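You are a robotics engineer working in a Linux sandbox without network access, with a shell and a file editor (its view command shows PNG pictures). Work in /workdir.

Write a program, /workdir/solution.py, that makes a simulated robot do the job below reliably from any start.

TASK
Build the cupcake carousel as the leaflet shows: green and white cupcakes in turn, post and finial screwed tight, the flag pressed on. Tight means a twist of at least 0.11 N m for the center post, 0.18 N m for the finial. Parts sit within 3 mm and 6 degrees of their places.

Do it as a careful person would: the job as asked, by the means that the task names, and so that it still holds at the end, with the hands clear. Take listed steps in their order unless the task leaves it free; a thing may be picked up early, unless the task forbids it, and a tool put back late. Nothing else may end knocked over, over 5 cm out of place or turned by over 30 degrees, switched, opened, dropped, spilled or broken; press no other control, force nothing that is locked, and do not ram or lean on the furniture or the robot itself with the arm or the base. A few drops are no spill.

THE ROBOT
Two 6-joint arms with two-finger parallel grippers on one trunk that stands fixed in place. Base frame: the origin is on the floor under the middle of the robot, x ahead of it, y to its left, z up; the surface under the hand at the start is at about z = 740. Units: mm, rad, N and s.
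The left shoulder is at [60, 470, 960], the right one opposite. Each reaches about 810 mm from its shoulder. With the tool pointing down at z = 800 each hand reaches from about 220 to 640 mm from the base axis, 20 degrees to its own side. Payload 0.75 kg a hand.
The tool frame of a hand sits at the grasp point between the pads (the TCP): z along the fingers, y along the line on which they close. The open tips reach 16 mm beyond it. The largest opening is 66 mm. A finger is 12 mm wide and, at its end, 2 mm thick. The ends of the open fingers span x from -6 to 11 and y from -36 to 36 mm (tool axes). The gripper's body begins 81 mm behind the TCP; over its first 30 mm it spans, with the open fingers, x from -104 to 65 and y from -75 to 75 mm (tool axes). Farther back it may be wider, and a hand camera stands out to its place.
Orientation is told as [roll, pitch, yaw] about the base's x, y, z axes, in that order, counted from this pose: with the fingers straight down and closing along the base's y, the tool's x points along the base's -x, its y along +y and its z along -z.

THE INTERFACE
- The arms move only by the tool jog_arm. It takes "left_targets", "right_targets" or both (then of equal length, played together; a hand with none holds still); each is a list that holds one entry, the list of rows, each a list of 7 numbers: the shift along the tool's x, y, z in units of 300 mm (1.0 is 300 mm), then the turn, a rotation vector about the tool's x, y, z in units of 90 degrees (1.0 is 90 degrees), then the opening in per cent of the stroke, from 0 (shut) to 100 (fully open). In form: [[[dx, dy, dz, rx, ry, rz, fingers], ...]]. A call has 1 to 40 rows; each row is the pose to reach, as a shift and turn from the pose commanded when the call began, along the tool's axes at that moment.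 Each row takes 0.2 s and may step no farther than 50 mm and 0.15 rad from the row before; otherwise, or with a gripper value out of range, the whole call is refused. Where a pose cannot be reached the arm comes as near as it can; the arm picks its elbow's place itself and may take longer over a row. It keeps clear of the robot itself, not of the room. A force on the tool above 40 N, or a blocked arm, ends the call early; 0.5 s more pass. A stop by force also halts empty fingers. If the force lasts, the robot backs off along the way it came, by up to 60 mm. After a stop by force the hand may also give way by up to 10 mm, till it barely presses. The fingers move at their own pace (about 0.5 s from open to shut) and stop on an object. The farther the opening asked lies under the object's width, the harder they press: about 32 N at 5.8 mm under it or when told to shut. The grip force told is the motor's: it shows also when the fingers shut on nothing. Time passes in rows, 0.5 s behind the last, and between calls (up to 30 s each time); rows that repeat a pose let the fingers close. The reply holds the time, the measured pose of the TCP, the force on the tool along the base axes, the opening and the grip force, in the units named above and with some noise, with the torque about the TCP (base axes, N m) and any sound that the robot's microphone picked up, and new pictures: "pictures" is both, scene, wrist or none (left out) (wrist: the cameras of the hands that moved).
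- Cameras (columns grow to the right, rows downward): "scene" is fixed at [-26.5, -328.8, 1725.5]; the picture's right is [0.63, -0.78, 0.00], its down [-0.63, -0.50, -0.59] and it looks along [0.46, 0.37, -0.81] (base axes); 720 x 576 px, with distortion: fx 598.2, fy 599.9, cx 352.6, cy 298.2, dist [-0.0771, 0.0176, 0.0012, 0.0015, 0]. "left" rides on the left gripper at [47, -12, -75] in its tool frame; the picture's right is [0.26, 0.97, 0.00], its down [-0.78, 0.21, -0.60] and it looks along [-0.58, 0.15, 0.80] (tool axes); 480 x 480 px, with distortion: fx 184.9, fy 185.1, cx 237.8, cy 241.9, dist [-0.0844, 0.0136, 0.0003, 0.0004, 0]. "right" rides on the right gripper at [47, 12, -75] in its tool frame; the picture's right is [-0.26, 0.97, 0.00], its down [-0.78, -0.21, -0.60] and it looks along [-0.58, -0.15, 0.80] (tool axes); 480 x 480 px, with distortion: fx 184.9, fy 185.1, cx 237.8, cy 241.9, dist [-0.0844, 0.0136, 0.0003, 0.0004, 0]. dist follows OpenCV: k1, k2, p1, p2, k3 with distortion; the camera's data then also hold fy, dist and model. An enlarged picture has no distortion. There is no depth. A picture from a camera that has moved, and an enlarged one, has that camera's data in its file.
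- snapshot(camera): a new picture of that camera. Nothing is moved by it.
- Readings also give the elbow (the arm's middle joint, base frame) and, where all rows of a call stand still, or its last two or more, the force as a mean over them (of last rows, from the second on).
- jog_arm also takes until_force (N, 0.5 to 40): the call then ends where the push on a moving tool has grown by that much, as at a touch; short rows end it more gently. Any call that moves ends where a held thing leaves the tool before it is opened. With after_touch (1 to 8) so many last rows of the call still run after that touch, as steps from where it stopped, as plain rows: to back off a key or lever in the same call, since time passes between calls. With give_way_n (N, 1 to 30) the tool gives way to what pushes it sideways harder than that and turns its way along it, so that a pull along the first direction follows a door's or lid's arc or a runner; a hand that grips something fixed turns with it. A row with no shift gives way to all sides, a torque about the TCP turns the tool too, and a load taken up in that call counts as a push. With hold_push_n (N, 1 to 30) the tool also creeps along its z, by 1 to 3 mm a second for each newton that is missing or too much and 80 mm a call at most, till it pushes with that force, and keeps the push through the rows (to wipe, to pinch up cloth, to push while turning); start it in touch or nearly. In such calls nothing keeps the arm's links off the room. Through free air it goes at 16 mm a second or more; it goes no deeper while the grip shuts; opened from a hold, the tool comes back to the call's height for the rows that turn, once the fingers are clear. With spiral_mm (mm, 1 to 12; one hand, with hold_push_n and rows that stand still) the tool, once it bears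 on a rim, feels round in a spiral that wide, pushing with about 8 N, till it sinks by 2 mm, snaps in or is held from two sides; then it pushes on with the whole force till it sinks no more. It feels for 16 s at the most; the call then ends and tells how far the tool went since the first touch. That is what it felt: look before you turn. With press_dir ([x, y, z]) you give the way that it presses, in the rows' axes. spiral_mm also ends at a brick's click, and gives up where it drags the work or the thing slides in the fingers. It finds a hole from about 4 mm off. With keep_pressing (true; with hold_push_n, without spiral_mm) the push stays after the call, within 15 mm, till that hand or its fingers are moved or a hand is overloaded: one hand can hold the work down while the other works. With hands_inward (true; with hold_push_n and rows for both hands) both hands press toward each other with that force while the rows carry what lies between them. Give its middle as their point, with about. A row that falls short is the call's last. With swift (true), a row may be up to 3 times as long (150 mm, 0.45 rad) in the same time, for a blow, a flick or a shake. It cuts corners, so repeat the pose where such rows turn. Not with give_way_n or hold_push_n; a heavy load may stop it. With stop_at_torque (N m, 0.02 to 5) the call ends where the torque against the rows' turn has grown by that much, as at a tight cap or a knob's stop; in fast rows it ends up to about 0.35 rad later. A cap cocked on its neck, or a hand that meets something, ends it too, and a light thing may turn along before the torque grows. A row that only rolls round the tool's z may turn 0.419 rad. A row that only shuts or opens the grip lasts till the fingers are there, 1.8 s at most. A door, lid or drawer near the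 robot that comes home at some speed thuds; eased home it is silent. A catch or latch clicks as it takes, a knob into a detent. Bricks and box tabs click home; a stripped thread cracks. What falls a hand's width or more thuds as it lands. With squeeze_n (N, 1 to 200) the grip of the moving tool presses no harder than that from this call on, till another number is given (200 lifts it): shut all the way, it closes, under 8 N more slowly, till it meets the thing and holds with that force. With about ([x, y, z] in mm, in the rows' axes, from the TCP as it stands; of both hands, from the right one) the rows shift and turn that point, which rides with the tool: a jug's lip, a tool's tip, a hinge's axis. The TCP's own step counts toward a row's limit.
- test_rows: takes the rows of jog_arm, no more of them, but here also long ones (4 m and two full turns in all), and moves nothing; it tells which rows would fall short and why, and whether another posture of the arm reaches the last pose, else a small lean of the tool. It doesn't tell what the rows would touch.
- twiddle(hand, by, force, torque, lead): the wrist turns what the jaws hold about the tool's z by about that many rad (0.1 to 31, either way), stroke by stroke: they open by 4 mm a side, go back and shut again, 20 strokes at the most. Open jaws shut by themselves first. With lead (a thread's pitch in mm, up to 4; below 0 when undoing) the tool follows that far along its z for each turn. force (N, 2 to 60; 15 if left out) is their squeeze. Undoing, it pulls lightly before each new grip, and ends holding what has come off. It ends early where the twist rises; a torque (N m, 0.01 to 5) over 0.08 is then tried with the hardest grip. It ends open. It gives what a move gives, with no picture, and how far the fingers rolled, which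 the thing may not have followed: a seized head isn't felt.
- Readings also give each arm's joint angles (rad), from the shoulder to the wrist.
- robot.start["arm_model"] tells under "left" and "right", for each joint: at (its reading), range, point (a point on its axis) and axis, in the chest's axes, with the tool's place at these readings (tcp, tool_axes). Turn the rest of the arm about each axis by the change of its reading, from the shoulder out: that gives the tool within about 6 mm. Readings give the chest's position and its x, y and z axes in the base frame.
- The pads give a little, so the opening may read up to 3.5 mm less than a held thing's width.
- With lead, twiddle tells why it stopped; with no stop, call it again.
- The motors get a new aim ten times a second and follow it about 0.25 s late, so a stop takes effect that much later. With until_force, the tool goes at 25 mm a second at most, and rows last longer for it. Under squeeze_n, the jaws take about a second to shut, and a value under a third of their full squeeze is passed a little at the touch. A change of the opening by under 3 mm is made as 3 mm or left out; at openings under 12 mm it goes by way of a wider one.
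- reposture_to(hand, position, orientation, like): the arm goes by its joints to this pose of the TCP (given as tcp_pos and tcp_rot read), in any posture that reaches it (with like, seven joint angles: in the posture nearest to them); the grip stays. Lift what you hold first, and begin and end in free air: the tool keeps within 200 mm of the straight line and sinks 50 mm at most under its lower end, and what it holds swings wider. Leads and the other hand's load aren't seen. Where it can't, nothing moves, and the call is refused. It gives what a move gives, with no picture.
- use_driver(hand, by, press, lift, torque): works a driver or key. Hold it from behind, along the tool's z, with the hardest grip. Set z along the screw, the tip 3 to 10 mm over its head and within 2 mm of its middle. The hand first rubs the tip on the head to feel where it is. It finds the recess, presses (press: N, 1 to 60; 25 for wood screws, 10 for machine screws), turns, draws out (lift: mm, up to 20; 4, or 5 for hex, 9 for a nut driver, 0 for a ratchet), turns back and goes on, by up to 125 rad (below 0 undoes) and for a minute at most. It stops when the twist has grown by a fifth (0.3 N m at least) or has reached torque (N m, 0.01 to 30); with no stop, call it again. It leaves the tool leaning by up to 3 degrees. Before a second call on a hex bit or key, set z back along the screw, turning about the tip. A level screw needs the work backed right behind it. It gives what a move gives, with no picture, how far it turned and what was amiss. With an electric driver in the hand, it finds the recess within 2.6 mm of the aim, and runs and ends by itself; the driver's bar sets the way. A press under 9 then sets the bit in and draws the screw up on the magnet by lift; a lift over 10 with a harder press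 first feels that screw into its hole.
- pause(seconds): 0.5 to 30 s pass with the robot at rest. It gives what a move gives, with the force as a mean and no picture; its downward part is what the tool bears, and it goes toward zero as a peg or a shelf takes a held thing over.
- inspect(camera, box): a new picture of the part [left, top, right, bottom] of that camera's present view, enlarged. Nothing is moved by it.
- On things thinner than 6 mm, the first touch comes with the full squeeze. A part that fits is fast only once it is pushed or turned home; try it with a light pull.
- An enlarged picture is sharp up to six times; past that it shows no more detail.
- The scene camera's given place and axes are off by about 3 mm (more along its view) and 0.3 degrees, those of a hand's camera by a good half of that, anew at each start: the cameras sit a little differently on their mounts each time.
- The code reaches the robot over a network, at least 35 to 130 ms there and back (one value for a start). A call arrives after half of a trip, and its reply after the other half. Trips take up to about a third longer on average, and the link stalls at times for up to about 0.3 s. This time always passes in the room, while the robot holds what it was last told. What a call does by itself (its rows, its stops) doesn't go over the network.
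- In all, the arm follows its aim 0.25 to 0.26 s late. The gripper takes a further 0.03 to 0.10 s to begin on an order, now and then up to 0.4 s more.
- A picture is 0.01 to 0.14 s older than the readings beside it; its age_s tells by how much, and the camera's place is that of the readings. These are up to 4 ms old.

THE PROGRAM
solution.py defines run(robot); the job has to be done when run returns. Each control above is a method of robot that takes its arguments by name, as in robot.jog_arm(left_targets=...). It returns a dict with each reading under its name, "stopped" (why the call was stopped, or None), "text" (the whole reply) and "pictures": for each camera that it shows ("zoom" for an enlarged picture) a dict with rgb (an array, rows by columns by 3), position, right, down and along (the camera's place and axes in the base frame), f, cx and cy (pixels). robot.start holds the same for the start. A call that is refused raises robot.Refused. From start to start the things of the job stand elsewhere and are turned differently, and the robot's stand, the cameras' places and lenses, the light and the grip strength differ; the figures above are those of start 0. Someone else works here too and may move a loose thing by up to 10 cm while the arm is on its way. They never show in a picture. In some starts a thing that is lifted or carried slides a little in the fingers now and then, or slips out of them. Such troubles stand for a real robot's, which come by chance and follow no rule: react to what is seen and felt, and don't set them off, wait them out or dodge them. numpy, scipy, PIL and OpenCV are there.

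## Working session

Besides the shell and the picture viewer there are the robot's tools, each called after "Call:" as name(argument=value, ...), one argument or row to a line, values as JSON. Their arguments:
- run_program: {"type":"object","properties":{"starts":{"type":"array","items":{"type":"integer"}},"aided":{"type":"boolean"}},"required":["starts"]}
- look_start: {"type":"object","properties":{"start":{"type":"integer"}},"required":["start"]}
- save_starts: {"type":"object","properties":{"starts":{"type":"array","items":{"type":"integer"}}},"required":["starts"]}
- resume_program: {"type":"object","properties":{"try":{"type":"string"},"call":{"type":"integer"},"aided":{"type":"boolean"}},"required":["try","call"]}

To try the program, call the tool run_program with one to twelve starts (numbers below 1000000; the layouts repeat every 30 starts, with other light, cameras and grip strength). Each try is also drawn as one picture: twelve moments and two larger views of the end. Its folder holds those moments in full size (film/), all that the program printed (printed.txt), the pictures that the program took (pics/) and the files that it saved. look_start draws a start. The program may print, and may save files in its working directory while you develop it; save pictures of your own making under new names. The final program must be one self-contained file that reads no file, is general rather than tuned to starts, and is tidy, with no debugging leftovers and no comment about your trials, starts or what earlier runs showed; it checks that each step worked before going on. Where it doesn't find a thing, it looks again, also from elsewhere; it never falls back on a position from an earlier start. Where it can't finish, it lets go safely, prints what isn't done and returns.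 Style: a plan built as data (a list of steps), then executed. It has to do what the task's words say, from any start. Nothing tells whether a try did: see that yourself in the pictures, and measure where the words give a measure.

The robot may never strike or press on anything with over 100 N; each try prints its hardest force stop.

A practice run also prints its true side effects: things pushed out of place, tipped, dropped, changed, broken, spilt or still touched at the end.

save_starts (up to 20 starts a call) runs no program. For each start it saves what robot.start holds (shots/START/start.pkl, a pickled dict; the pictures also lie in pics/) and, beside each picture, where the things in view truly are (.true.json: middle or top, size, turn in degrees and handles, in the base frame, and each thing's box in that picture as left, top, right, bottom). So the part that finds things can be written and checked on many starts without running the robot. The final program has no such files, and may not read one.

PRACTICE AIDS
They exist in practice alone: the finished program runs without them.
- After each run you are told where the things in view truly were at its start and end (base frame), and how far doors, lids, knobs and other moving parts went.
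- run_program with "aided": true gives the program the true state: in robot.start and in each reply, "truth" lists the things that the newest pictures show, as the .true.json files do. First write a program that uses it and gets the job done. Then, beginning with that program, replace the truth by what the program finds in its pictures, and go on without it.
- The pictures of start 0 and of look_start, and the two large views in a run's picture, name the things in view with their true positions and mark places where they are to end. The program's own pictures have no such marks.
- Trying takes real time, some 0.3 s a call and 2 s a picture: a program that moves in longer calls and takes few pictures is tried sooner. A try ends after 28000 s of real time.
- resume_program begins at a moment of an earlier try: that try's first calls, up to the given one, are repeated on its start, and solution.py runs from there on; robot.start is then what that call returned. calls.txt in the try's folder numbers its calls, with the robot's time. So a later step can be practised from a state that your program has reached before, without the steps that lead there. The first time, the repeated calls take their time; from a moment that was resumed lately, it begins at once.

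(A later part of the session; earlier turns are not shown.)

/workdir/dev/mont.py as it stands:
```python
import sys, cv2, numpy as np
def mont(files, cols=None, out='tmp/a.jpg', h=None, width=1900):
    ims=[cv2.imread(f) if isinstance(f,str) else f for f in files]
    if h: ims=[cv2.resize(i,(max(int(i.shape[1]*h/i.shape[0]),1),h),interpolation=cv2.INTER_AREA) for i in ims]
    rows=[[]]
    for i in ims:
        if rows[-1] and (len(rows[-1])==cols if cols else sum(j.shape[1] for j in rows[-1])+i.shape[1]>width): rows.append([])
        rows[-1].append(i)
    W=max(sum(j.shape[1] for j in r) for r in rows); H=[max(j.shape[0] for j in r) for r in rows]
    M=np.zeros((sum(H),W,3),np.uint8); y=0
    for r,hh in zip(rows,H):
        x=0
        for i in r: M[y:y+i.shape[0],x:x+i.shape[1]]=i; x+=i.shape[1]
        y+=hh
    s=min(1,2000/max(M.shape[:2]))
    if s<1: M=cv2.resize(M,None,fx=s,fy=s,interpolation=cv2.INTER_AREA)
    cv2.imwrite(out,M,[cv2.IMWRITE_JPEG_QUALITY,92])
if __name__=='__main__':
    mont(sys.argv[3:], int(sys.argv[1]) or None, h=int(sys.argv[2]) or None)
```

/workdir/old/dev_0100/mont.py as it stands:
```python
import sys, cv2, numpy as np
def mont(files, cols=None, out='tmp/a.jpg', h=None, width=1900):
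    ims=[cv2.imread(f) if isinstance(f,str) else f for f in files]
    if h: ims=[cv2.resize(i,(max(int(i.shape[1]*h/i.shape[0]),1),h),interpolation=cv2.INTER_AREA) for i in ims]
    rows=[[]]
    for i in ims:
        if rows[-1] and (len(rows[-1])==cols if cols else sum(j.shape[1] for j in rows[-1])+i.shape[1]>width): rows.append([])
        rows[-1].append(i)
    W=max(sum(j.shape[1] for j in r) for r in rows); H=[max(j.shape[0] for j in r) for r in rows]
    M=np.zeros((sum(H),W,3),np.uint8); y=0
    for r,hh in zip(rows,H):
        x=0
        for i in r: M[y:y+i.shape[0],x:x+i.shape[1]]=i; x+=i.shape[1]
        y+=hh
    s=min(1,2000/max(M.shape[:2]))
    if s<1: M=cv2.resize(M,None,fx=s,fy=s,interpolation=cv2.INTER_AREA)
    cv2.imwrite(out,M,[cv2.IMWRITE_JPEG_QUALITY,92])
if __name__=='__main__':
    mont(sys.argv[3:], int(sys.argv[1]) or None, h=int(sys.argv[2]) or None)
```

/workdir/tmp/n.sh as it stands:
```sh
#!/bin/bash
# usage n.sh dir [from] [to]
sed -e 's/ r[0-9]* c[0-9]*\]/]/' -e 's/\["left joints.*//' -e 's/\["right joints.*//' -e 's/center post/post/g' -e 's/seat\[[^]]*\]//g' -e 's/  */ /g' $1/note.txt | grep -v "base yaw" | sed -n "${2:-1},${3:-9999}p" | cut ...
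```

View /workdir/tmp/a.jpg

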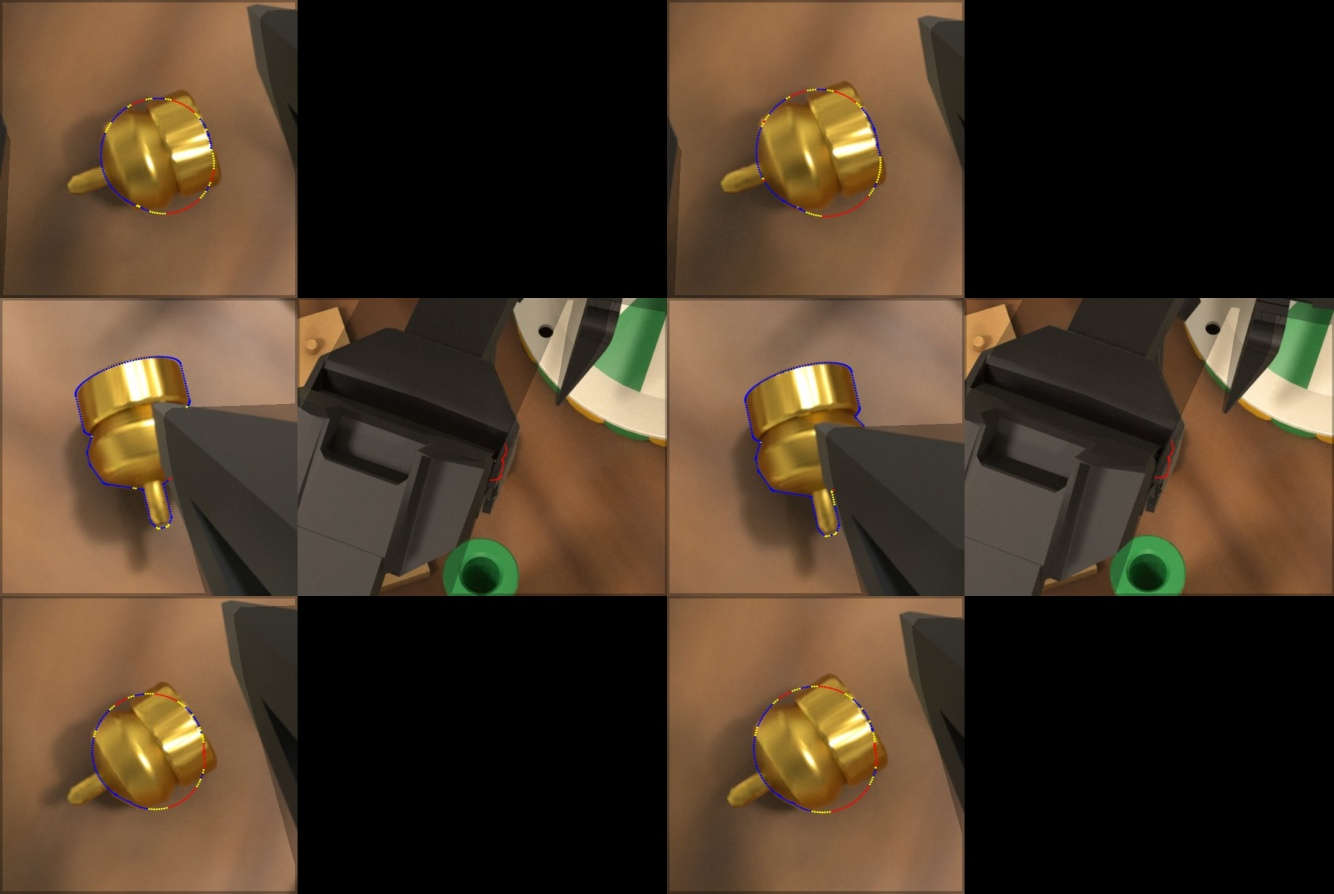

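```bash
cd /workdir && for s in 1 18; do echo == $s; W=215 tmp/n.sh runs/010_start$s 3 | grep -v "home_in\|placing\|let_go" | sed 's/trim.*mid/mid/; s/ cupcake//g' | head -75; done
```

```text
== 1
[61 82s] choose green [6] -> (left green T[-4.9 -4.9 33.2] lean44 ) 
[63 106s] check_part left green -> 0.80 mid[337.6 388.6 764.3] true upcake[ 2. -2. 2.]
[65 107s] check_part left green -> 0.76 mid[338.1 389.8 763.4] true upcake[ 2. -3. 3.]
[69 117s] shut_on left green 3.50 RAISES the fingers missed the green
[69 117s] LOST the fingers missed the green
[90 158s] take_stock [11] -> True [('bas', 496, 1), ('can', 588, -304), ('dru', 392, -438), ('cen', 377, -183), ('pol', 595, 331), ('pol', 591, 371), ('pol', 598, 291), ('pol', 605, 211), ('pol', 608, 171), ('pol', 
[90 158s] choose green [6] -> (left green T[-3.5 -6. 33.2] lean44 ) 
[92 173s] check_part left green -> 0.82 mid[367.1 278.2 764.4] true upcake[ 1. -1. 2.]
[94 174s] check_part left green -> 0.85 mid[367.3 279.1 763.3] true upcake[ 1. -2. 3.]
[98 183s] shut_on left green 3.50 RAISES the fingers missed the green
[98 183s] LOST the fingers missed the green
[119 224s] take_stock [11] -> True [('bas', 496, 1), ('can', 588, -304), ('dru', 392, -438), ('cen', 377, -183), ('pol', 595, 331), ('pol', 591, 371), ('pol', 598, 291), ('pol', 602, 251), ('pol', 605, 211), ('pol',
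[119 224s] choose green [6] -> (left green T[-6.9 -0.9 33.2] lean44 ) 
[121 237s] check_part left green -> 0.80 mid[364.7 281.1 763.9] true upcake[ 2. -2. 2.]
[123 239s] check_part left green -> 0.80 mid[365.5 281.2 763.1] true upcake[ 2. -2. 3.]
[127 248s] shut_on left green 3.50 RAISES the fingers missed the green
[127 248s] LOST the fingers missed the green
[148 290s] take_stock [11] -> True [('bas', 496, 1), ('can', 588, -304), ('dru', 392, -439), ('cen', 377, -183), ('pol', 591, 371), ('pol', 595, 331), ('pol', 598, 291), ('pol', 609, 171), ('pol', 602, 251), ('pol',
[148 290s] choose green [6] -> (left green T[-6.9 -0.9 33.2] lean44 ) 
[150 304s] check_part left green -> 0.79 mid[366. 280.6 764.1] true upcake[ 2. -3. 2.]
[152 306s] check_part left green -> 0.79 mid[366.7 281.1 763.3] true upcake[ 1. -3. 3.]
[154 312s] shut_on left green 3.50 -> None gap 35.8 force 3.1
[156 314s] check_grip left -> 0.59 grip[-1.3 1.3 4.1][-0.2 -3. -0.2] gap35.8
[159 326s] check_grip left -> 0.64 grip[-2. 2. 5.3][-0. -3.8 -0.7] gap35.8
[162 326s] check_seat left green -> (0.66 0.84) off[-3.1 0.1 22.6] tilt[-0.1 0.4] grip[0.6 2.5 0.4][-0.1 -3. -0.7] gap35.8 mid[560.2 1.5 805.1] true upcake[-2
[163 328s] line err [-0.2 -1.5 2.3] off[-0.1 -1.6 14.3] tilt[-0.1 0.1] F [-5.4, 5.8, 1.1] 
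[167 332s] line err [ 0.2 -1.2 1.4] off[ 0.4 -1.3 2.4] tilt[-0.3 0.2] F [-2.0, 2.0, 1.3] 
[168 333s] line err [-0.5 -1. 0.9] off[-0.5 -1.1 0.9] tilt[0. 0.2] F [-1.2, 0.6, 1.7] 
[170 335s] press left 0.10 -> None off[-1. -0. 0.4] tilt[ 0.4 -0. ]
[175 338s] check_seat left green -> (0.80 0.80) off[ 0.5 -1.1 0.2] tilt[-2.6 1. ] grip[0.6 2.5 0.4][-0.1 -3. -0.7] gap51.7 mid[562.4 0.9 782.7] true upcake[-0
[175 338s] choose white [6] -> (left white T[-3.5 -6. 33.2] lean44 ) 
[177 345s] check_part left white -> 0.84 mid[475.7 351.2 764.7] true upcake[ 0. -3. 1.]
[179 346s] check_part left white -> 0.87 mid[476. 351.4 764.1] true upcake[-0. -3. 2.]
[182 352s] shut_on left white 3.50 -> None gap 37.2 force 1.1
[184 354s] check_grip left -> 0.52 grip[-1.2 1.1 3.1][-0.4 1.4 0.4] gap37.1
[186 360s] check_grip left -> 0.53 grip[-1. 1.6 2.5][-0.2 0.5 -0.3] gap37.2
[189 360s] check_seat left white -> (0.59 0.82) off[-2.5 1.3 22. ] tilt[-1.7 1.7] grip[ 0.3 1.1 -0.4][-0. -0.8 -0.4] gap37.2 mid[526.5 -54.7 804.5] true upcak
[190 362s] line err [-1.5 -2.4 1.7] off[-1.4 -2.6 13.8] tilt[-0.3 0.3] F [-5.6, 6.8, 1.3] 
[195 367s] line err [ 1.3 -0.6 2.2] off[ 1.5 -0.9 3.2] tilt[-0.4 0.5] F [-0.2, 1.8, 1.8] 
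[196 368s] line err [1.3 0.5 2. ] off[1.4 0.5 2. ] tilt[-0.2 0. ] F [-3.9, 7.3, 1.7] 
[198 370s] press left 0.10 -> None off[1.8 0.3 2. ] tilt[-0.3 0.2]
[203 374s] check_seat left white -> (0.81 0.82) off[0.3 0.3 0.8] tilt[0.5 0.7] grip[ 0.3 1.1 -0.4][-0. -0.8 -0.4] gap52.1 mid[530.4 -56. 783.2] true upcake[-
[203 374s] choose white [6] -> (left white T[-3.7 0. 35.3] lean22 ) 
[205 378s] check_part left white -> 0.72 mid[387.3 173.6 764.3] true upcake[ 1. -2. 2.]
[207 379s] check_part left white -> 0.73 mid[387.9 173.5 763.6] true upcake[ 0. -2. 2.]
[209 385s] shut_on left white 3.50 -> None gap 37.1 force 1.7
[211 386s] check_grip left -> 0.80 grip[-2. 1.3 3.9][-0.4 -0.7 0.3] gap37.1
[213 390s] check_grip left -> 0.87 grip[-2.4 1.4 4.4][-0.6 -0.5 0.4] gap37.1
[216 390s] check_seat left white -> (0.85 0.79) off[-1. 0.6 23.2] tilt[ 0.1 -0.4] grip[-0.6 1.4 1.1][-0.4 -0.2 0.3] gap37.1 mid[528.9 59.7 805.7] true upcake[
[217 392s] line err [-0.3 -1.2 0.7] off[-0.2 -1.3 12.8] tilt[-0.2 0.2] F [-0.2, -1.1, 1.8] 
[220 395s] line err [1.3 0.2 1.1] off[1.5 0.3 2.1] tilt[-0.3 -0.1] F [1.7, -0.2, 1.1] 
[221 396s] line err [0.7 0.6 0.8] off[0.8 0.8 0.8] tilt[-0.2 -0.2] F [2.4, -1.6, 0.7] 
[223 398s] press left 0.10 -> None off[ 1.6 -0.3 0.5] tilt[-0.3 0.1]
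[228 401s] check_seat left white -> (0.79 0.79) off[0.4 0. 0.6] tilt[0.8 0.5] grip[-0.6 1.4 1.1][-0.4 -0.2 0.3] gap52.1 mid[530.6 59.5 783.1] true upcake[-2. -1
[228 401s] choose green [6] -> (left green T[-4. -3. 34.7] lean30 ) 
[230 406s] check_part left green -> 0.83 mid[337.9 389.1 764.1] true upcake[ 1. -1. 2.]
[232 408s] check_part left green -> 0.81 mid[338.3 389.5 763.1] true upcake[ 1. -2. 3.]
[234 414s] shut_on left green 3.50 -> None gap 35.8 force 1.9
[236 416s] check_grip left -> 0.75 grip[-2.2 1.1 3.5][-0.4 0.6 0.2] gap35.8
[238 422s] check_grip left -> 0.77 grip[-3.3 1.3 4.4][-0.8 2.7 0.6] gap35.8
[241 422s] check_seat left green -> (0.55 0.83) off[ 0.9 1.9 22.5] tilt[ 0.6 -1.2] grip[-0.9 0.9 2.2][-0.8 2.2 0.7] gap35.8 mid[464.2 -55.3 805. ] true upcake
[242 424s] line err [ 2.2 -0.2 1.5] off[ 2.4 -0.2 13.5] tilt[-0.2 0. ] F [1.4, -1.0, 1.6] 
[244 427s] line err [ 1.2 -0.2 0.1] off[ 1.4 -0.2 1.2] tilt[-0.4 -0. ] F [-2.2, 2.7, 1.0] 
[245 428s] line err [ 0.2 0.6 -0.4] off[ 0.3 0.6 -0.3] tilt[-0.2 0. ] F [2.4, -3.4, 0.5] 
[247 430s] press left 0.10 -> None off[ 1.3 -0.6 0.4] tilt[-0.6 0.2]
[252 433s] check_seat left green -> (0.66 0.81) off[ 0.6 0.6 -0.1] tilt[ 0.2 -2.6] grip[-0.9 0.9 2.2][-0.8 2.2 0.7] gap51.7 mid[463.6 -57.3 782.3] true upcak
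[252 433s] choose green [6] RAISES no hand can bring a green to its place
[252 433s] TROUBLE no hand can bring a green to its place
[252 433s] choose green [6] RAISES no hand can bring a green to its place
[252 433s] TROUBLE no hand can bring a green to its place
[252 433s] choose green [6] RAISES no hand can bring a green to its place
[252 433s] TROUBLE no hand can bring a green to its place
[252 433s] choose green [6] RAISES no hand can bring a green to its place
[252 433s] TROUBLE no hand can bring a green to its place
[252 433s] Traceback (most recent call last):
== 18
[63 80s] choose green [6] -> (right green T[-6. -3.5 33.2] lean44 ) 
[65 104s] check_part right green -> 0.75 mid[384.2 -0.9 763.7] true upcake[-1. 2. 2.]
[67 106s] check_part right green -> 0.73 mid[385. -0.5 762.5] true upcake[-2. 1. 4.]
[71 114s] shut_on right green 3.50 RAISES the fingers missed the green
[71 114s] LOST the fingers missed the green
[92 154s] take_stock [11] -> True [('bas', 548, -51), ('can', 599, -339), ('dru', 391, -510), ('cen', 412, -245), ('pol', 707, 258), ('pol', 722, 295), ('pol', 694, 220), ('pol', 679, 183), ('pol', 666, 145), ('pol'
[92 154s] choose green [6] -> (right green T[ 0.9 -6.9 33.2] lean44 ) 
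[94 167s] check_part right green -> 0.77 mid[386.7 -1. 763.6] true upcake[-3. 3. 2.]
[96 168s] check_part right green -> 0.76 mid[386.5 0.1 762.5] true upcake[-2. 2. 4.]
[100 177s] shut_on right green 3.50 RAISES the fingers missed the green
[100 177s] LOST the fingers missed the green
[121 219s] take_stock [11] -> True [('bas', 548, -51), ('can', 599, -339), ('dru', 391, -510), ('cen', 412, -245), ('pol', 707, 258), ('pol', 722, 295), ('pol', 694, 220), ('pol', 665, 146), ('pol', 679, 183), ('pol
[121 219s] choose green [6] -> (right green T[ 2.7 -6.4 33.2] lean44 ) 
[123 231s] check_part right green -> 0.79 mid[388. 1.5 763.7] true upcake[-3. 2. 2.]
[125 233s] check_part right green -> 0.78 mid[387.8 2.3 762.8] true upcake[-3. 2. 3.]
[129 242s] shut_on right green 3.50 RAISES the fingers missed the green
[129 242s] LOST the fingers missed the green
[150 283s] take_stock [11] -> True [('bas', 548, -51), ('can', 599, -339), ('dru', 391, -510), ('cen', 413, -245), ('pol', 707, 258), ('pol', 722, 295), ('pol', 694, 220), ('pol', 667, 145), ('pol', 680, 183), ('pol
[150 283s] choose green [6] -> (right green T[-6.9 -0.9 33.2] lean44 ) 
[152 297s] check_part right green -> 0.73 mid[388.1 3.8 763.7] true upcake[-2. 1. 2.]
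[154 299s] check_part right green -> 0.72 mid[388.7 3.7 762.8] true upcake[-3. 1. 3.]
[156 304s] shut_on right green 3.50 -> None gap 36.5 force 3.0
[158 306s] check_grip right -> 0.61 grip[-2.3 -0.9 4.5][ 0.3 0.5 -0.2] gap36.5
[160 309s] send [21] RAISES the left arm was stopped: stopped in row 5 (left hand): the force on the tool passed its limit at 40 N (the readings are from after the stop); the commanded pose is now the measured one
[160 309s] go left [-0.07 0.63 1.53 0.83 1.19 -2.01] RAISES the left arm was stopped: stopped in row 5 (left hand): the force on the tool passed its limit at 40 N (the readings are from after the stop); the commande
[160 309s] TROUBLE the left arm was stopped: stopped in row 5 (left hand): the force on the tool passed its limit at 40 N (the readings are from after the stop); the commanded pose is now the measured one
[160 309s] Traceback (most recent call last):
 File "solution.py", line 1653, in run
 seat=Seat(frame(RINGS[i]),base,(8.,)); finish(bring((GREEN_CUPCAKE,WHITE_CUPCAKE)[i%2],seat,0.,.1),seat)
 ~~~~~^^^^^^^^^^^^^^^^^^^^^^^^^^^^^^^^^^^^^^^^^^^^^^^
 File "solution.py", line 1624, in bring
 raise Trouble('gave up')
<run_path>.Trouble: gave up

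[160 309s] end
```

```bash
cd /workdir && for s in 2; do echo == $s; W=215 tmp/n.sh runs/010_start$s 3 | grep -v "home_in\|placing\|let_go" | sed 's/trim.*mid/mid/; s/ cupcake//g; s/mid.*true//' | head -64; done
```

```text
== 2
[62 78s] choose pole [5] -> (left pole T[ -1.4 -0.6 102.6] lean30 ) 
[64 107s] check_part left pole -> 0.69  d pole[2. 0. 2.]
[66 108s] check_part left pole -> 0.78  d pole[ 0. -1. 3.]
[69 113s] shut_on left pole 200.00 -> None gap 10.6 force 31.4
[71 115s] check_grip left -> 0.73 grip[-1.9 -0. 0.6][-0.3 -0. 0.4] gap10.6
[74 124s] check_grip left -> 0.76 grip[-3.4 0.2 1.3][-0.4 -1.7 0.5] gap10.6
[77 124s] check_seat left pole -> (0.58 0.90) off[ 0.4 -2.9 35.1] tilt[-0.3 0.7] grip[-3.6 -0.1 -5. ][-0. 0.1 0.2] gap10.6  d pole[ 1. -1.
[78 126s] line err [-0.4 -0.6 -0.3] off[-0.1 -0.8 18.7] tilt[-0.1 0.1] F [0.9, -1.9, 2.1] 
[79 128s] line err [-0.1 -0.3 0.6] off[ 0.1 -0.3 8.6] tilt[-0.1 0. ] F [-3.7, 3.7, 1.0] 
[80 129s] line err [ 1.3 -1.4 6.9] off[ 2.5 -2.4 6.9] tilt[-0.7 0.6] F [-0.5, 0.7, 5.1] 
[82 131s] press left 3.00 -> None off[ 3.9 -3.4 6.9] tilt[-1.1 1. ]
[87 134s] check_seat left pole -> (0.72 0.90) off[ 0.2 -0. 2.9] tilt[-0.2 -0.5] grip[-3.6 -0.1 -5. ][-0. 0.1 0.2] gap21.4  d pole[ 1. -1. 0.]
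[87 134s] choose pole [5] -> (left pole T[ -0. -0.6 102.9] lean12 ) 
[89 142s] check_part left pole -> 0.76  d pole[ 1. -4. -0.]
[91 143s] check_part left pole -> 0.72  d pole[ 2. -4. -1.]
[93 147s] shut_on left pole 200.00 -> None gap 10.6 force 31.2
[95 149s] check_grip left -> 0.80 grip[-0.3 -0.2 -5.8][-0.2 0.6 0.1] gap10.6
[97 154s] check_grip left -> 0.64 grip[-0.9 0.2 -6.4][ 0.1 1.4 -0.1] gap10.6
[100 154s] check_seat left pole -> (0.80 0.89) off[ 1.4 -1.5 34.2] tilt[0.1 0.8] grip[ -0.7 0.2 -10.7][ 0.2 0.8 -0.1] gap10.6  d pole[ 0.
[101 155s] line err [0.4 0.6 0.1] off[ 0.6 -0. 19.1] tilt[-0.2 0.4] F [0.5, 0.3, 1.7] 
[102 157s] line err [ 2.6 -0.9 7. ] off[ 3.9 -1.6 15. ] tilt[-0.8 0.4] F [0.8, 0.2, 6.4] 
[103 158s] line err [ 0.1 0.2 -0.6] off[ 4.1 -1.6 19.4] tilt[-0.9 0.5] F [2.0, -2.2, -1.3] 
[106 158s] check_seat left pole -> (0.79 0.90) off[ 0.5 -0.6 19.9] tilt[ 1.6 -0.5] grip[ -1.8 0.1 -10.8][-0.2 3.5 0. ] gap10.6  d pole[ -1
[107 160s] line err [ 0.6 -0.3 1.1] off[ 0.6 -0.3 20.1] tilt[ 0. -0.] F [7.4, -4.6, -0.5] 
[110 163s] line err [1.1 0. 7.4] off[ 2. -0.8 15.4] tilt[-0.6 0.5] F [-6.0, 5.3, 4.2] 
[111 164s] line err [ 0.6 -0.1 0.7] off[ 2.6 -0.9 21.1] tilt[-0.6 0.5] F [-0.7, 0.9, -3.1] 
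[114 164s] check_seat left pole -> (0.77 0.89) off[ 0.3 -0.4 21.3] tilt[1. 0.1] grip[ -2.3 -0. -10.7][-0.2 5.3 0.1] gap10.6  d pole[ 0. -1
[115 166s] line err [ 0.4 -0.2 0.7] off[-0.1 -0.4 19.7] tilt[0.1 0.3] F [7.1, -5.2, -0.8] 
[116 168s] line err [ 1.6 -0.6 7.3] off[ 2.2 -0.9 15.3] tilt[-0.5 0.3] F [-2.8, 2.5, 5.6] 
[117 169s] line err [-0. 0.1 -1. ] off[ 2. -0.5 19.3] tilt[-0.5 0.1] F [1.6, -0.7, -3.6] 
[120 169s] check_seat left pole -> (0.81 0.89) off[ 0.6 -0.3 19.5] tilt[ 0.9 -0.2] grip[ -3. -0.2 -10.5][-0.2 6.8 0.1] gap10.6  d pole[ 0. 
[121 171s] line err [0.3 0.7 0.2] off[ 0.5 0.1 19.2] tilt[-0.1 -0. ] F [7.0, -5.0, -0.7] 
[122 172s] line err [0.9 0. 7.2] off[ 1.7 -1. 15.2] tilt[-0.5 0.3] F [-2.5, 0.8, 6.5] 
[123 174s] line err [0.1 0.3 0.3] off[ 1.5 -0.7 20.5] tilt[-0.3 0.2] F [0.2, -0.1, -3.1] 
[126 174s] check_seat left pole -> (0.81 0.90) off[ 0.1 -0.2 20.6] tilt[ 0.7 -0.1] grip[ -3.2 -0.2 -10.4][-0.4 7.9 0.1] gap10.6  d pole[ -
[127 175s] line err [-0.2 -0.5 1. ] off[ 0.2 0.2 20. ] tilt[0.1 0. ] F [5.7, -4.3, -0.3] 
[132 180s] line err [ 2.6 -1.2 7.3] off[ 4.2 -1.3 15.3] tilt[-0.6 0.5] F [2.5, -0.7, 6.7] 
[133 181s] line err [ 1.4 -0.6 1.1] off[ 5.8 -2. 21.4] tilt[-0.7 0.6] F [4.5, -4.9, -2.6] 
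[136 181s] check_seat left pole -> (0.82 0.89) off[ 0.9 -0.5 21.1] tilt[ 2.9 -0.4] grip[-4.4 -0.1 -9.9][-0.3 11.6 0.1] gap10.6  d pole[ -1. 
[137 184s] line err [1.7 0.1 1.1] off[ 0.7 -0.1 20.1] tilt[-0.2 -0. ] F [8.0, -5.9, -1.1] 
[142 188s] line err [ 1.9 -0. 6.8] off[ 1.6 -0.8 14.8] tilt[-0.5 0.3] F [-0.4, 1.2, 6.3] 
[143 190s] line err [ 0.3 0.1 -0.6] off[ 1.6 -0.6 19.2] tilt[-0.4 0.3] F [0.6, -1.8, -2.9] 
[146 190s] check_seat left pole -> (0.81 0.90) off[ 0.5 -0.5 19.6] tilt[0.8 0. ] grip[-5.1 -0. -9.7][-0.3 13. 0.1] gap10.6  d pole[ -1. -1.
[147 191s] line err [-0.4 0.2 -0.7] off[ 0.7 -0.5 18.3] tilt[ 0.1 -0. ] F [5.1, -3.3, -1.3] 
[148 193s] line err [ 1.2 -0.2 7. ] off[ 3.1 -1.4 15.1] tilt[-0.4 0.2] F [-4.9, 5.0, 7.5] 
[149 194s] line err [ 0.1 0.6 -0.7] off[ 3.2 -0.9 19.4] tilt[-0.4 0.2] F [-0.6, 0.1, -3.2] 
[152 194s] check_seat left pole -> (0.76 0.90) off[ 0.3 -0.4 19.8] tilt[ 1.7 -0.2] grip[-5.9 0. -9.5][-0.3 15.2 0. ] gap10.6  d pole[ -1. 
[153 196s] line err [ 0.1 -1.1 1.1] off[-0.2 0.4 20.1] tilt[-0.1 0.1] F [5.7, -5.5, -2.1] 
[155 198s] line err [ 1.4 -1.6 7.3] off[ 1.9 -0.3 15.3] tilt[-0.6 0.3] F [-0.6, 1.4, 6.3] 
[156 199s] line err [ 0.1 0.8 -0.3] off[ 2. 0.3 20. ] tilt[-0.6 0.4] F [1.1, -0.8, -3.0] 
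[159 199s] check_seat left pole -> (0.75 0.91) off[ 0.4 0.1 20.1] tilt[0.4 0.3] grip[-6.1 -0.1 -9.4][-0.1 16.3 -0. ] gap10.6  d pole[ -0. 
[160 201s] line err [ 0.6 1.7 -0.8] off[-0.4 -0.1 18.2] tilt[ 0. -0.] F [2.3, -1.8, 0.8] 
[165 205s] line err [ 3. -0.1 7.2] off[ 3.6 -2.7 15.3] tilt[-1. 0.5] F [0.4, 1.0, 7.1] 
[166 206s] line err [ 0.5 0.5 -1.3] off[ 4. -2. 19.] tilt[-0.9 0.3] F [1.8, -1.4, -2.5] 
[169 206s] check_seat left pole -> (0.68 0.90) off[ 0.7 -0.6 19.1] tilt[ 1.6 -0.5] grip[-7. 0.1 -8.9][-0.2 19. 0. ] gap10.6  d pole[ -1. -1
[170 208s] line err [-0.1 -0.1 -1.1] off[ 0.3 -0.6 26. ] tilt[ 1.8 -0.5] F [0.4, -0.3, -2.7] 
[170 208s] TROUBLE the pole does not go in
[172 210s] check_grip left -> 0.59 grip[-8.7 0. -7.9][-0.4 19.4 0.2] gap10.6
[175 210s] check_seat left pole -> (0.71 0.90) off[ 0.5 -0.1 27. ] tilt[0.3 0.1] grip[-7.4 0. -8.5][-0.3 19.5 0.1] gap10.6  d pole[ -0. -1.
[176 212s] line err [ 0. -0.1 0. ] off[ 0. 0. 19.] tilt[-0. -0.1] F [-0.4, -1.0, 2.1] 
[177 213s] line err [ 2.2 -0.6 6.8] off[ 3.4 -0.8 14.8] tilt[-0.7 0.1] F [-2.1, 2.5, 5.7] 
[178 214s] line err [ 0.5 -0. 0.5] off[ 3.8 -0.7 20.4] tilt[-0.7 0.1] F [-0.4, -0.4, -2.8] 
[181 214s] check_seat left pole -> (0.68 0.90) off[ 0.3 -0.5 20.5] tilt[ 1.6 -0.2] grip[-7.9 0. -8.3][-0.3 21.9 0.1] gap10.6  d pole[ -1. 
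[182 216s] line err [0.3 0.5 0.5] off[ 0.1 0.3 19.5] tilt[0.1 0.1] F [5.6, -4.9, -2.0] 
```

```bash
cd /workdir && W=215 tmp/n.sh runs/010_start5 3 | grep -v "home_in\|placing\|let_go\|check_part.*pole\|check_grip" | sed 's/trim.*mid/mid/; s/ cupcake//g; s/mid.*true//; s/gap.*//; s/check_seat left pole//' | awk '/line err/ {sub(/line err \[[^]]*\]/,"L"); sub(/tilt.*/,"")} {print}' | cut -c1-130 | head -150 | paste -sd'|' | sed 's/|\[[0-9]* [0-9]*s\] *L/ L/g' | tr '|' '\n'
```

```text
[61 77s] choose pole [5] -> (left pole T[ 0. 1.5 102.6] lean30 ) 
[67 106s] shut_on left pole 200.00 -> None 
[75 120s]  -> (0.72 0.91) off[-3.2 2. 30. ] tilt[ 1.4 -2.1] grip[5.4 0.3 0.1][-0.3 0.5 0.3]  L off[ 1.3 0.2 21.6]  L off[ 0.5 -0.5 10. ]  L off[-0.4 0.1 1.4] 
[84 130s] press left 3.00 -> None off[ 1. -1.2 1.3] tilt[-0.5 0.5]
[89 134s]  -> (0.83 0.91) off[ 0.4 -0. 0.8] tilt[-0.3 -0. ] grip[5.4 0.3 0.1][-0.3 0.5 0.3] 
[89 134s] choose pole [5] -> (left pole T[ -0. -0.6 102.9] lean12 ) 
[95 148s] shut_on left pole 200.00 -> None 
[102 155s]  -> (0.85 0.89) off[ 0.2 -0.7 34.4] tilt[ 1.4 -0.4] grip[ -0.3 1.1 -13. ][ 0.2 -0.2 -0.1]  L off[ 0.6 -1. 22.5]  L off[ 3.6 -2.6 15. ]  L off[ 3.4 -2.5 19.4] 
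[112 163s]  -> (0.83 0.89) off[ 0.3 -0.1 19.6] tilt[ 1. -0.6] grip[ -1. 1.1 -12.9][ 0.1 2.4 -0.1]  L off[-0.2 -0.3 19.8]  L off[ 4.2 -2.7 15.3]  L off[ 4.5 -2.8 23. ] 
[118 168s]  -> (0.85 0.89) off[ 0.7 -0.4 23.8] tilt[ 1.7 -1. ] grip[ -2.2 1.2 -13.2][ 0.2 5.3 -0.1]  L off[-0. -0.6 19.8]  L off[ 3.4 -2.2 15.8]  L off[ 3.5 -2.6 20.9] 
[128 176s]  -> (0.86 0.89) off[ 0.7 -0.6 21.1] tilt[ 1.7 -0.8] grip[ -3.2 1.4 -12.9][ 0.4 7.9 -0.2]  L off[ 0.8 -1.1 19.2]  L off[ 5.7 -4.2 16.1]  L off[ 5.8 -4.3 20.1] 
[134 181s]  -> (0.81 0.89) off[ 0.8 -0.8 19.5] tilt[ 2.7 -1.8] grip[ -4.5 1.4 -12.1][ 0.4 12.3 -0.2]  L off[ 1.1 -1.1 19.9]  L off[ 3.2 -1.4 15.5]  L off[ 3.4 -1.4 19.5] 
[144 189s]  -> (0.84 0.90) off[ 0.7 -0.4 19.4] tilt[ 1.6 -0.8] grip[ -5.6 1.5 -11.6][ 0.7 14.7 -0.3]  L off[ 0.5 -0.7 20.1]  L off[ 3.1 -2.7 15.3]  L off[ 2.2 -2. 18.8] 
[154 197s]  -> (0.76 0.90) off[ 0.4 -0.5 18.7] tilt[ 0.8 -0.7] grip[ -6.4 1.6 -11.3][ 0.6 16.7 -0.2]  L off[ 0.2 -0.6 18.8]  L off[ 3.2 -2.3 15.7]  L off[ 3.8 -2.6 20.4] 
[163 203s]  -> (0.75 0.90) off[ 0.7 -0.7 20.5] tilt[ 1.8 -0.9] grip[ -7.3 1.6 -11. ][ 0.6 19.2 -0.2]  L off[ 0.2 -0.6 20.2]  L off[ 2.6 -1.3 15.8]  L off[ 2.1 -1. 19.2] 
[173 211s]  -> (0.71 0.89) off[ 0.2 -0.1 18.7] tilt[ 1. -0.2] grip[ -8. 1.6 -10.5][ 0.9 21.1 -0.3]  L off[-0.1 -0.3 18.9]  L off[ 2. -2.3 15.5]  L off[ 2.1 -2.3 19.7] 
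[181 217s]  -> (0.72 0.89) off[ 0.6 -0.7 19.1] tilt[ 0.7 -0.5] grip[ -8.1 1.8 -10. ][ 0.8 22.6 -0.3]  L off[ 0.1 -1.1 26.1] 
[182 218s] TROUBLE the pole does not go in
[187 221s]  -> (0.68 0.89) off[-0.2 0.1 27.2] tilt[ 0.4 -0.3] grip[-8.7 1.8 -9.5][ 0.7 23.2 -0.2]  L off[-0. -0. 20.3]  L off[ 4.1 -1.9 15.4]  L off[ 4.5 -2. 20.5] 
[194 226s]  -> (0.64 0.89) off[ 0.8 -0.6 20.3] tilt[ 1.8 -0.5] grip[-9.6 1.8 -9. ][ 0.4 26.2 0. ]  L off[ 0.4 -0.6 19.5]  L off[ 3.6 -1.2 15.5]  L off[ 4. -1. 19.2] 
[200 231s]  -> (0.66 0.89) off[ 0.9 -0.5 18.9] tilt[ 1.1 -0.1] grip[-9.8 1.6 -8.5][ 0.3 28.4 0.1]  L off[ 0.6 -0.1 19.4]  L off[ 2.8 -0.8 15. ]  L off[ 2.9 -0.8 19.9] 
[209 238s]  -> (0.63 0.88) off[ 1.1 -0.4 20. ] tilt[ 0.9 -0.3] grip[-9.9 1.3 -8.1][ 0.2 30.1 0.2]  L off[ 0.4 -0.5 18.8]  L off[ 2.7 -1.2 15.2]  L off[ 3.1 -1.3 20.7] 
[215 243s]  -> (0.65 0.88) off[ 1.1 -0.5 21.2] tilt[ 1.1 -0.6] grip[-10.8 0.9 -7.9][-0.2 31.9 0.4]  L off[ 0.7 -0.4 17.9]  L off[ 2.6 -1. 15.5]  L off[ 2.9 -1. 18.5] 
[223 249s]  -> (0.67 0.89) off[ 1.1 -0.3 17.6] tilt[ 1. -0.4] grip[-10.9 0.9 -7.1][-0.3 33.6 0.5]  L off[ 0.2 -0.2 19.5]  L off[ 1.5 -0.3 14.9]  L off[ 1.1 0.1 18.5] 
[232 256s]  -> (0.63 0.89) off[ 1.1 -0.1 19. ] tilt[-0.5 -0.1] grip[-11.1 0.7 -7.7][-0.2 33.8 0.4]  L off[ 0.7 -0.7 20. ]  L off[ 3.1 -1.2 15.3]  L off[ 3.4 -1.4 19.1] 
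[240 262s]  -> (0.68 0.89) off[ 1.3 -0.4 18.7] tilt[ 1.5 -0.6] grip[-11.7 0.7 -6.6][-0.4 35.9 0.6]  L off[-0. 0.6 18.9]  L off[ 1.3 0.7 15. ]  L off[ 2.1 0.6 19.5] 
[248 269s]  -> (0.68 0.89) off[ 1.2 0.1 19.5] tilt[-0.2 0.7] grip[-11.7 0.6 -6.7][ 0.1 36.6 0.2]  L off[ 0.5 -0.1 17.6]  L off[ 1.5 -0.6 15.4]  L off[ 1.2 -0.4 20.2] 
[258 276s]  -> (0.67 0.89) off[ 1.2 -0.2 19.8] tilt[ 0. -0.4] grip[-12. 0.8 -6.2][ 0.1 37.3 0.2]  L off[ 0.5 0.2 26.5] 
[259 278s] TROUBLE the pole does not go in
[264 280s]  -> (0.65 0.88) off[ 1.6 -0.6 27.4] tilt[-0.3 0.2] grip[-11.6 1.1 -5.5][ 0.3 37.5 -0. ]  L off[ 2.3 -0.1 20.8]  L off[ 2. -0.2 14.4]  L off[ 2.2 0.3 18.8] 
[272 286s]  -> (0.60 0.89) off[ 0.9 0. 18.8] tilt[0.1 0.2] grip[-11.5 1.1 -6.2][ 0.4 38.3 -0.1]  L off[-0.4 -0.1 19. ]  L off[ 3.8 -0.2 15. ]  L off[ 3.6 -0.2 17.1] 
[278 290s]  -> (0.62 0.89) off[ 0.8 -0.3 17. ] tilt[1.8 0.1] grip[-12.1 1.1 -5.4][ 0.3 40.8 0. ]  L off[-0.7 -0.3 19.5]  L off[ 1.6 -1.1 14.2]  L off[ 1.5 -0.9 19.2] 
[284 295s]  -> (0.59 0.88) off[ 0.9 -0.2 19.9] tilt[ 0.2 -0.6] grip[-12.7 0.9 -5.6][-0.1 41.8 0.4]  L off[ 0.7 -0.2 20. ]  L off[ 3.2 -0.2 15. ]  L off[ 3. 0.2 19.4] 
[293 301s]  -> (0.61 0.88) off[ 1. -0.2 19.9] tilt[ 1. -0.1] grip[-13.2 0.8 -5.3][-0. 43.4 0.3]  L off[ 0.3 -0.1 19.1]  L off[ 2.1 -0.3 15.4]  L off[ 1.8 0.1 18.8] 
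[299 306s]  -> (0.60 0.88) off[ 1. -0.1 18.5] tilt[ 0.8 -0.1] grip[-13.3 0.8 -4.4][-0.1 44.7 0.3]  L off[-0. -0.2 20.3]  L off[ 1.5 -0.4 15.3]  L off[ 1.1 -0.1 20.6] 
[307 312s]  -> (0.56 0.89) off[ 1.2 0.2 20.5] tilt[-0. -0.1] grip[-13.4 0.8 -4.1][-0.1 45.4 0.4]  L off[ 0.8 -0.3 17.5]  L off[ 4.2 -0.4 15.1]  L off[ 3.6 0.2 15.7] 
[315 317s]  -> (0.56 0.89) off[ 1. -0. 14.9] tilt[1.8 0.2] grip[-13.5 0.9 -2.7][-0. 47.8 0.3]  L off[ 0.1 -0.2 19.1]  L off[ 2.5 -0. 14.4]  L off[ 1.7 1. 17.3] 
[323 323s]  -> (0.57 0.88) off[ 0.3 0.3 15.9] tilt[1.6 0.3] grip[-13. 1. -1.4][ 0.2 49.9 0.1]  L off[-0.2 -0.5 18.6]  L off[ 1.2 -1.2 13.2]  L off[ 0. -0.7 15.9] 
[333 331s]  -> (0.58 0.89) off[-0.4 -0.5 13.7] tilt[ 0.9 -0.4] grip[-11.4 1. -0.1][-0. 51. 0.3]  L off[-1.3 -0.6 20.5] 
[334 332s] TROUBLE the pole does not go in
[339 334s]  -> (0.61 0.88) off[ 1.3 0. 27.1] tilt[-0.5 -0.6] grip[-11.5 0.9 0.4][-0.1 50.8 0.4]  L off[ 1.8 -0.6 22.8]  L off[ 1.3 -0.7 11.1]  L off[ 4.3 -0.3 10.8] 
[346 342s] press left 3.00 -> None off[ 4.7 -0.5 10.9] tilt[-1.3 0.1]
[351 345s]  -> (0.66 0.89) off[-0.1 -0.3 10.5] tilt[-0.1 -0.2] grip[-11.5 0.9 0.4][-0.1 50.8 0.4] 
[351 345s] choose pole [5] -> (left pole T[ 0. 1.1 102.8] lean22 ) 
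[360 361s] shut_on left pole 200.00 -> None 
[367 368s]  -> (0.87 0.89) off[-0.9 2.1 28.7] tilt[ 0.6 -0.5] grip[ 1.2 0.7 -6.3][-0. 0.5 -0.1]  L off[-0.2 -0.4 18.8]  L off[ 1. -2. 8.9]  L off[ 3.5 -4.8 8.6] 
[372 374s] press left 3.00 -> None off[ 4.1 -6. 8.6] tilt[-1. 1.1]
[377 378s]  -> (0.83 0.91) off[ 0.1 -0.5 4.9] tilt[-0.1 0.3] grip[ 1.2 0.7 -6.3][-0. 0.5 -0.1] 
[377 378s] choose pole [5] -> (left pole T[ -0.2 -0.6 102.9] lean12 ) 
[383 390s] shut_on left pole 200.00 -> None 
[391 402s]  -> (0.66 0.90) off[ 1.2 0.6 22.8] tilt[0.2 0.9] grip[-0.3 0.7 1.9][-0.4 -0.4 0.2]  L off[ 1.5 0.6 18.9]  L off[ 0.2 -0.1 7.9]  L off[ 0.2 -0.3 0.5] 
[400 411s] press left 3.00 -> None off[ 0.1 -0.2 0.6] tilt[-0.1 -0. ]
[405 415s]  -> (0.77 0.91) off[ 0.1 -0. -0.2] tilt[ 0.1 -0.2] grip[-0.3 0.7 1.9][-0.4 -0.4 0.2] 
[405 415s] choose pole [5] -> (left pole T[ 0.1 1.1 102.8] lean22 ) 
```

```bash
cd /workdir && python3 dev/mont.py 2 330 runs/010_start2/v0077_seat.jpg runs/010_start2/v0087_seat.jpg runs/010_start2/v0095_grip.jpg runs/010_start2/v0091_part.jpg runs/010_start2/v0100_seat.jpg runs/010_start2/v0106_seat.jpg
```

```text
(no output)
```

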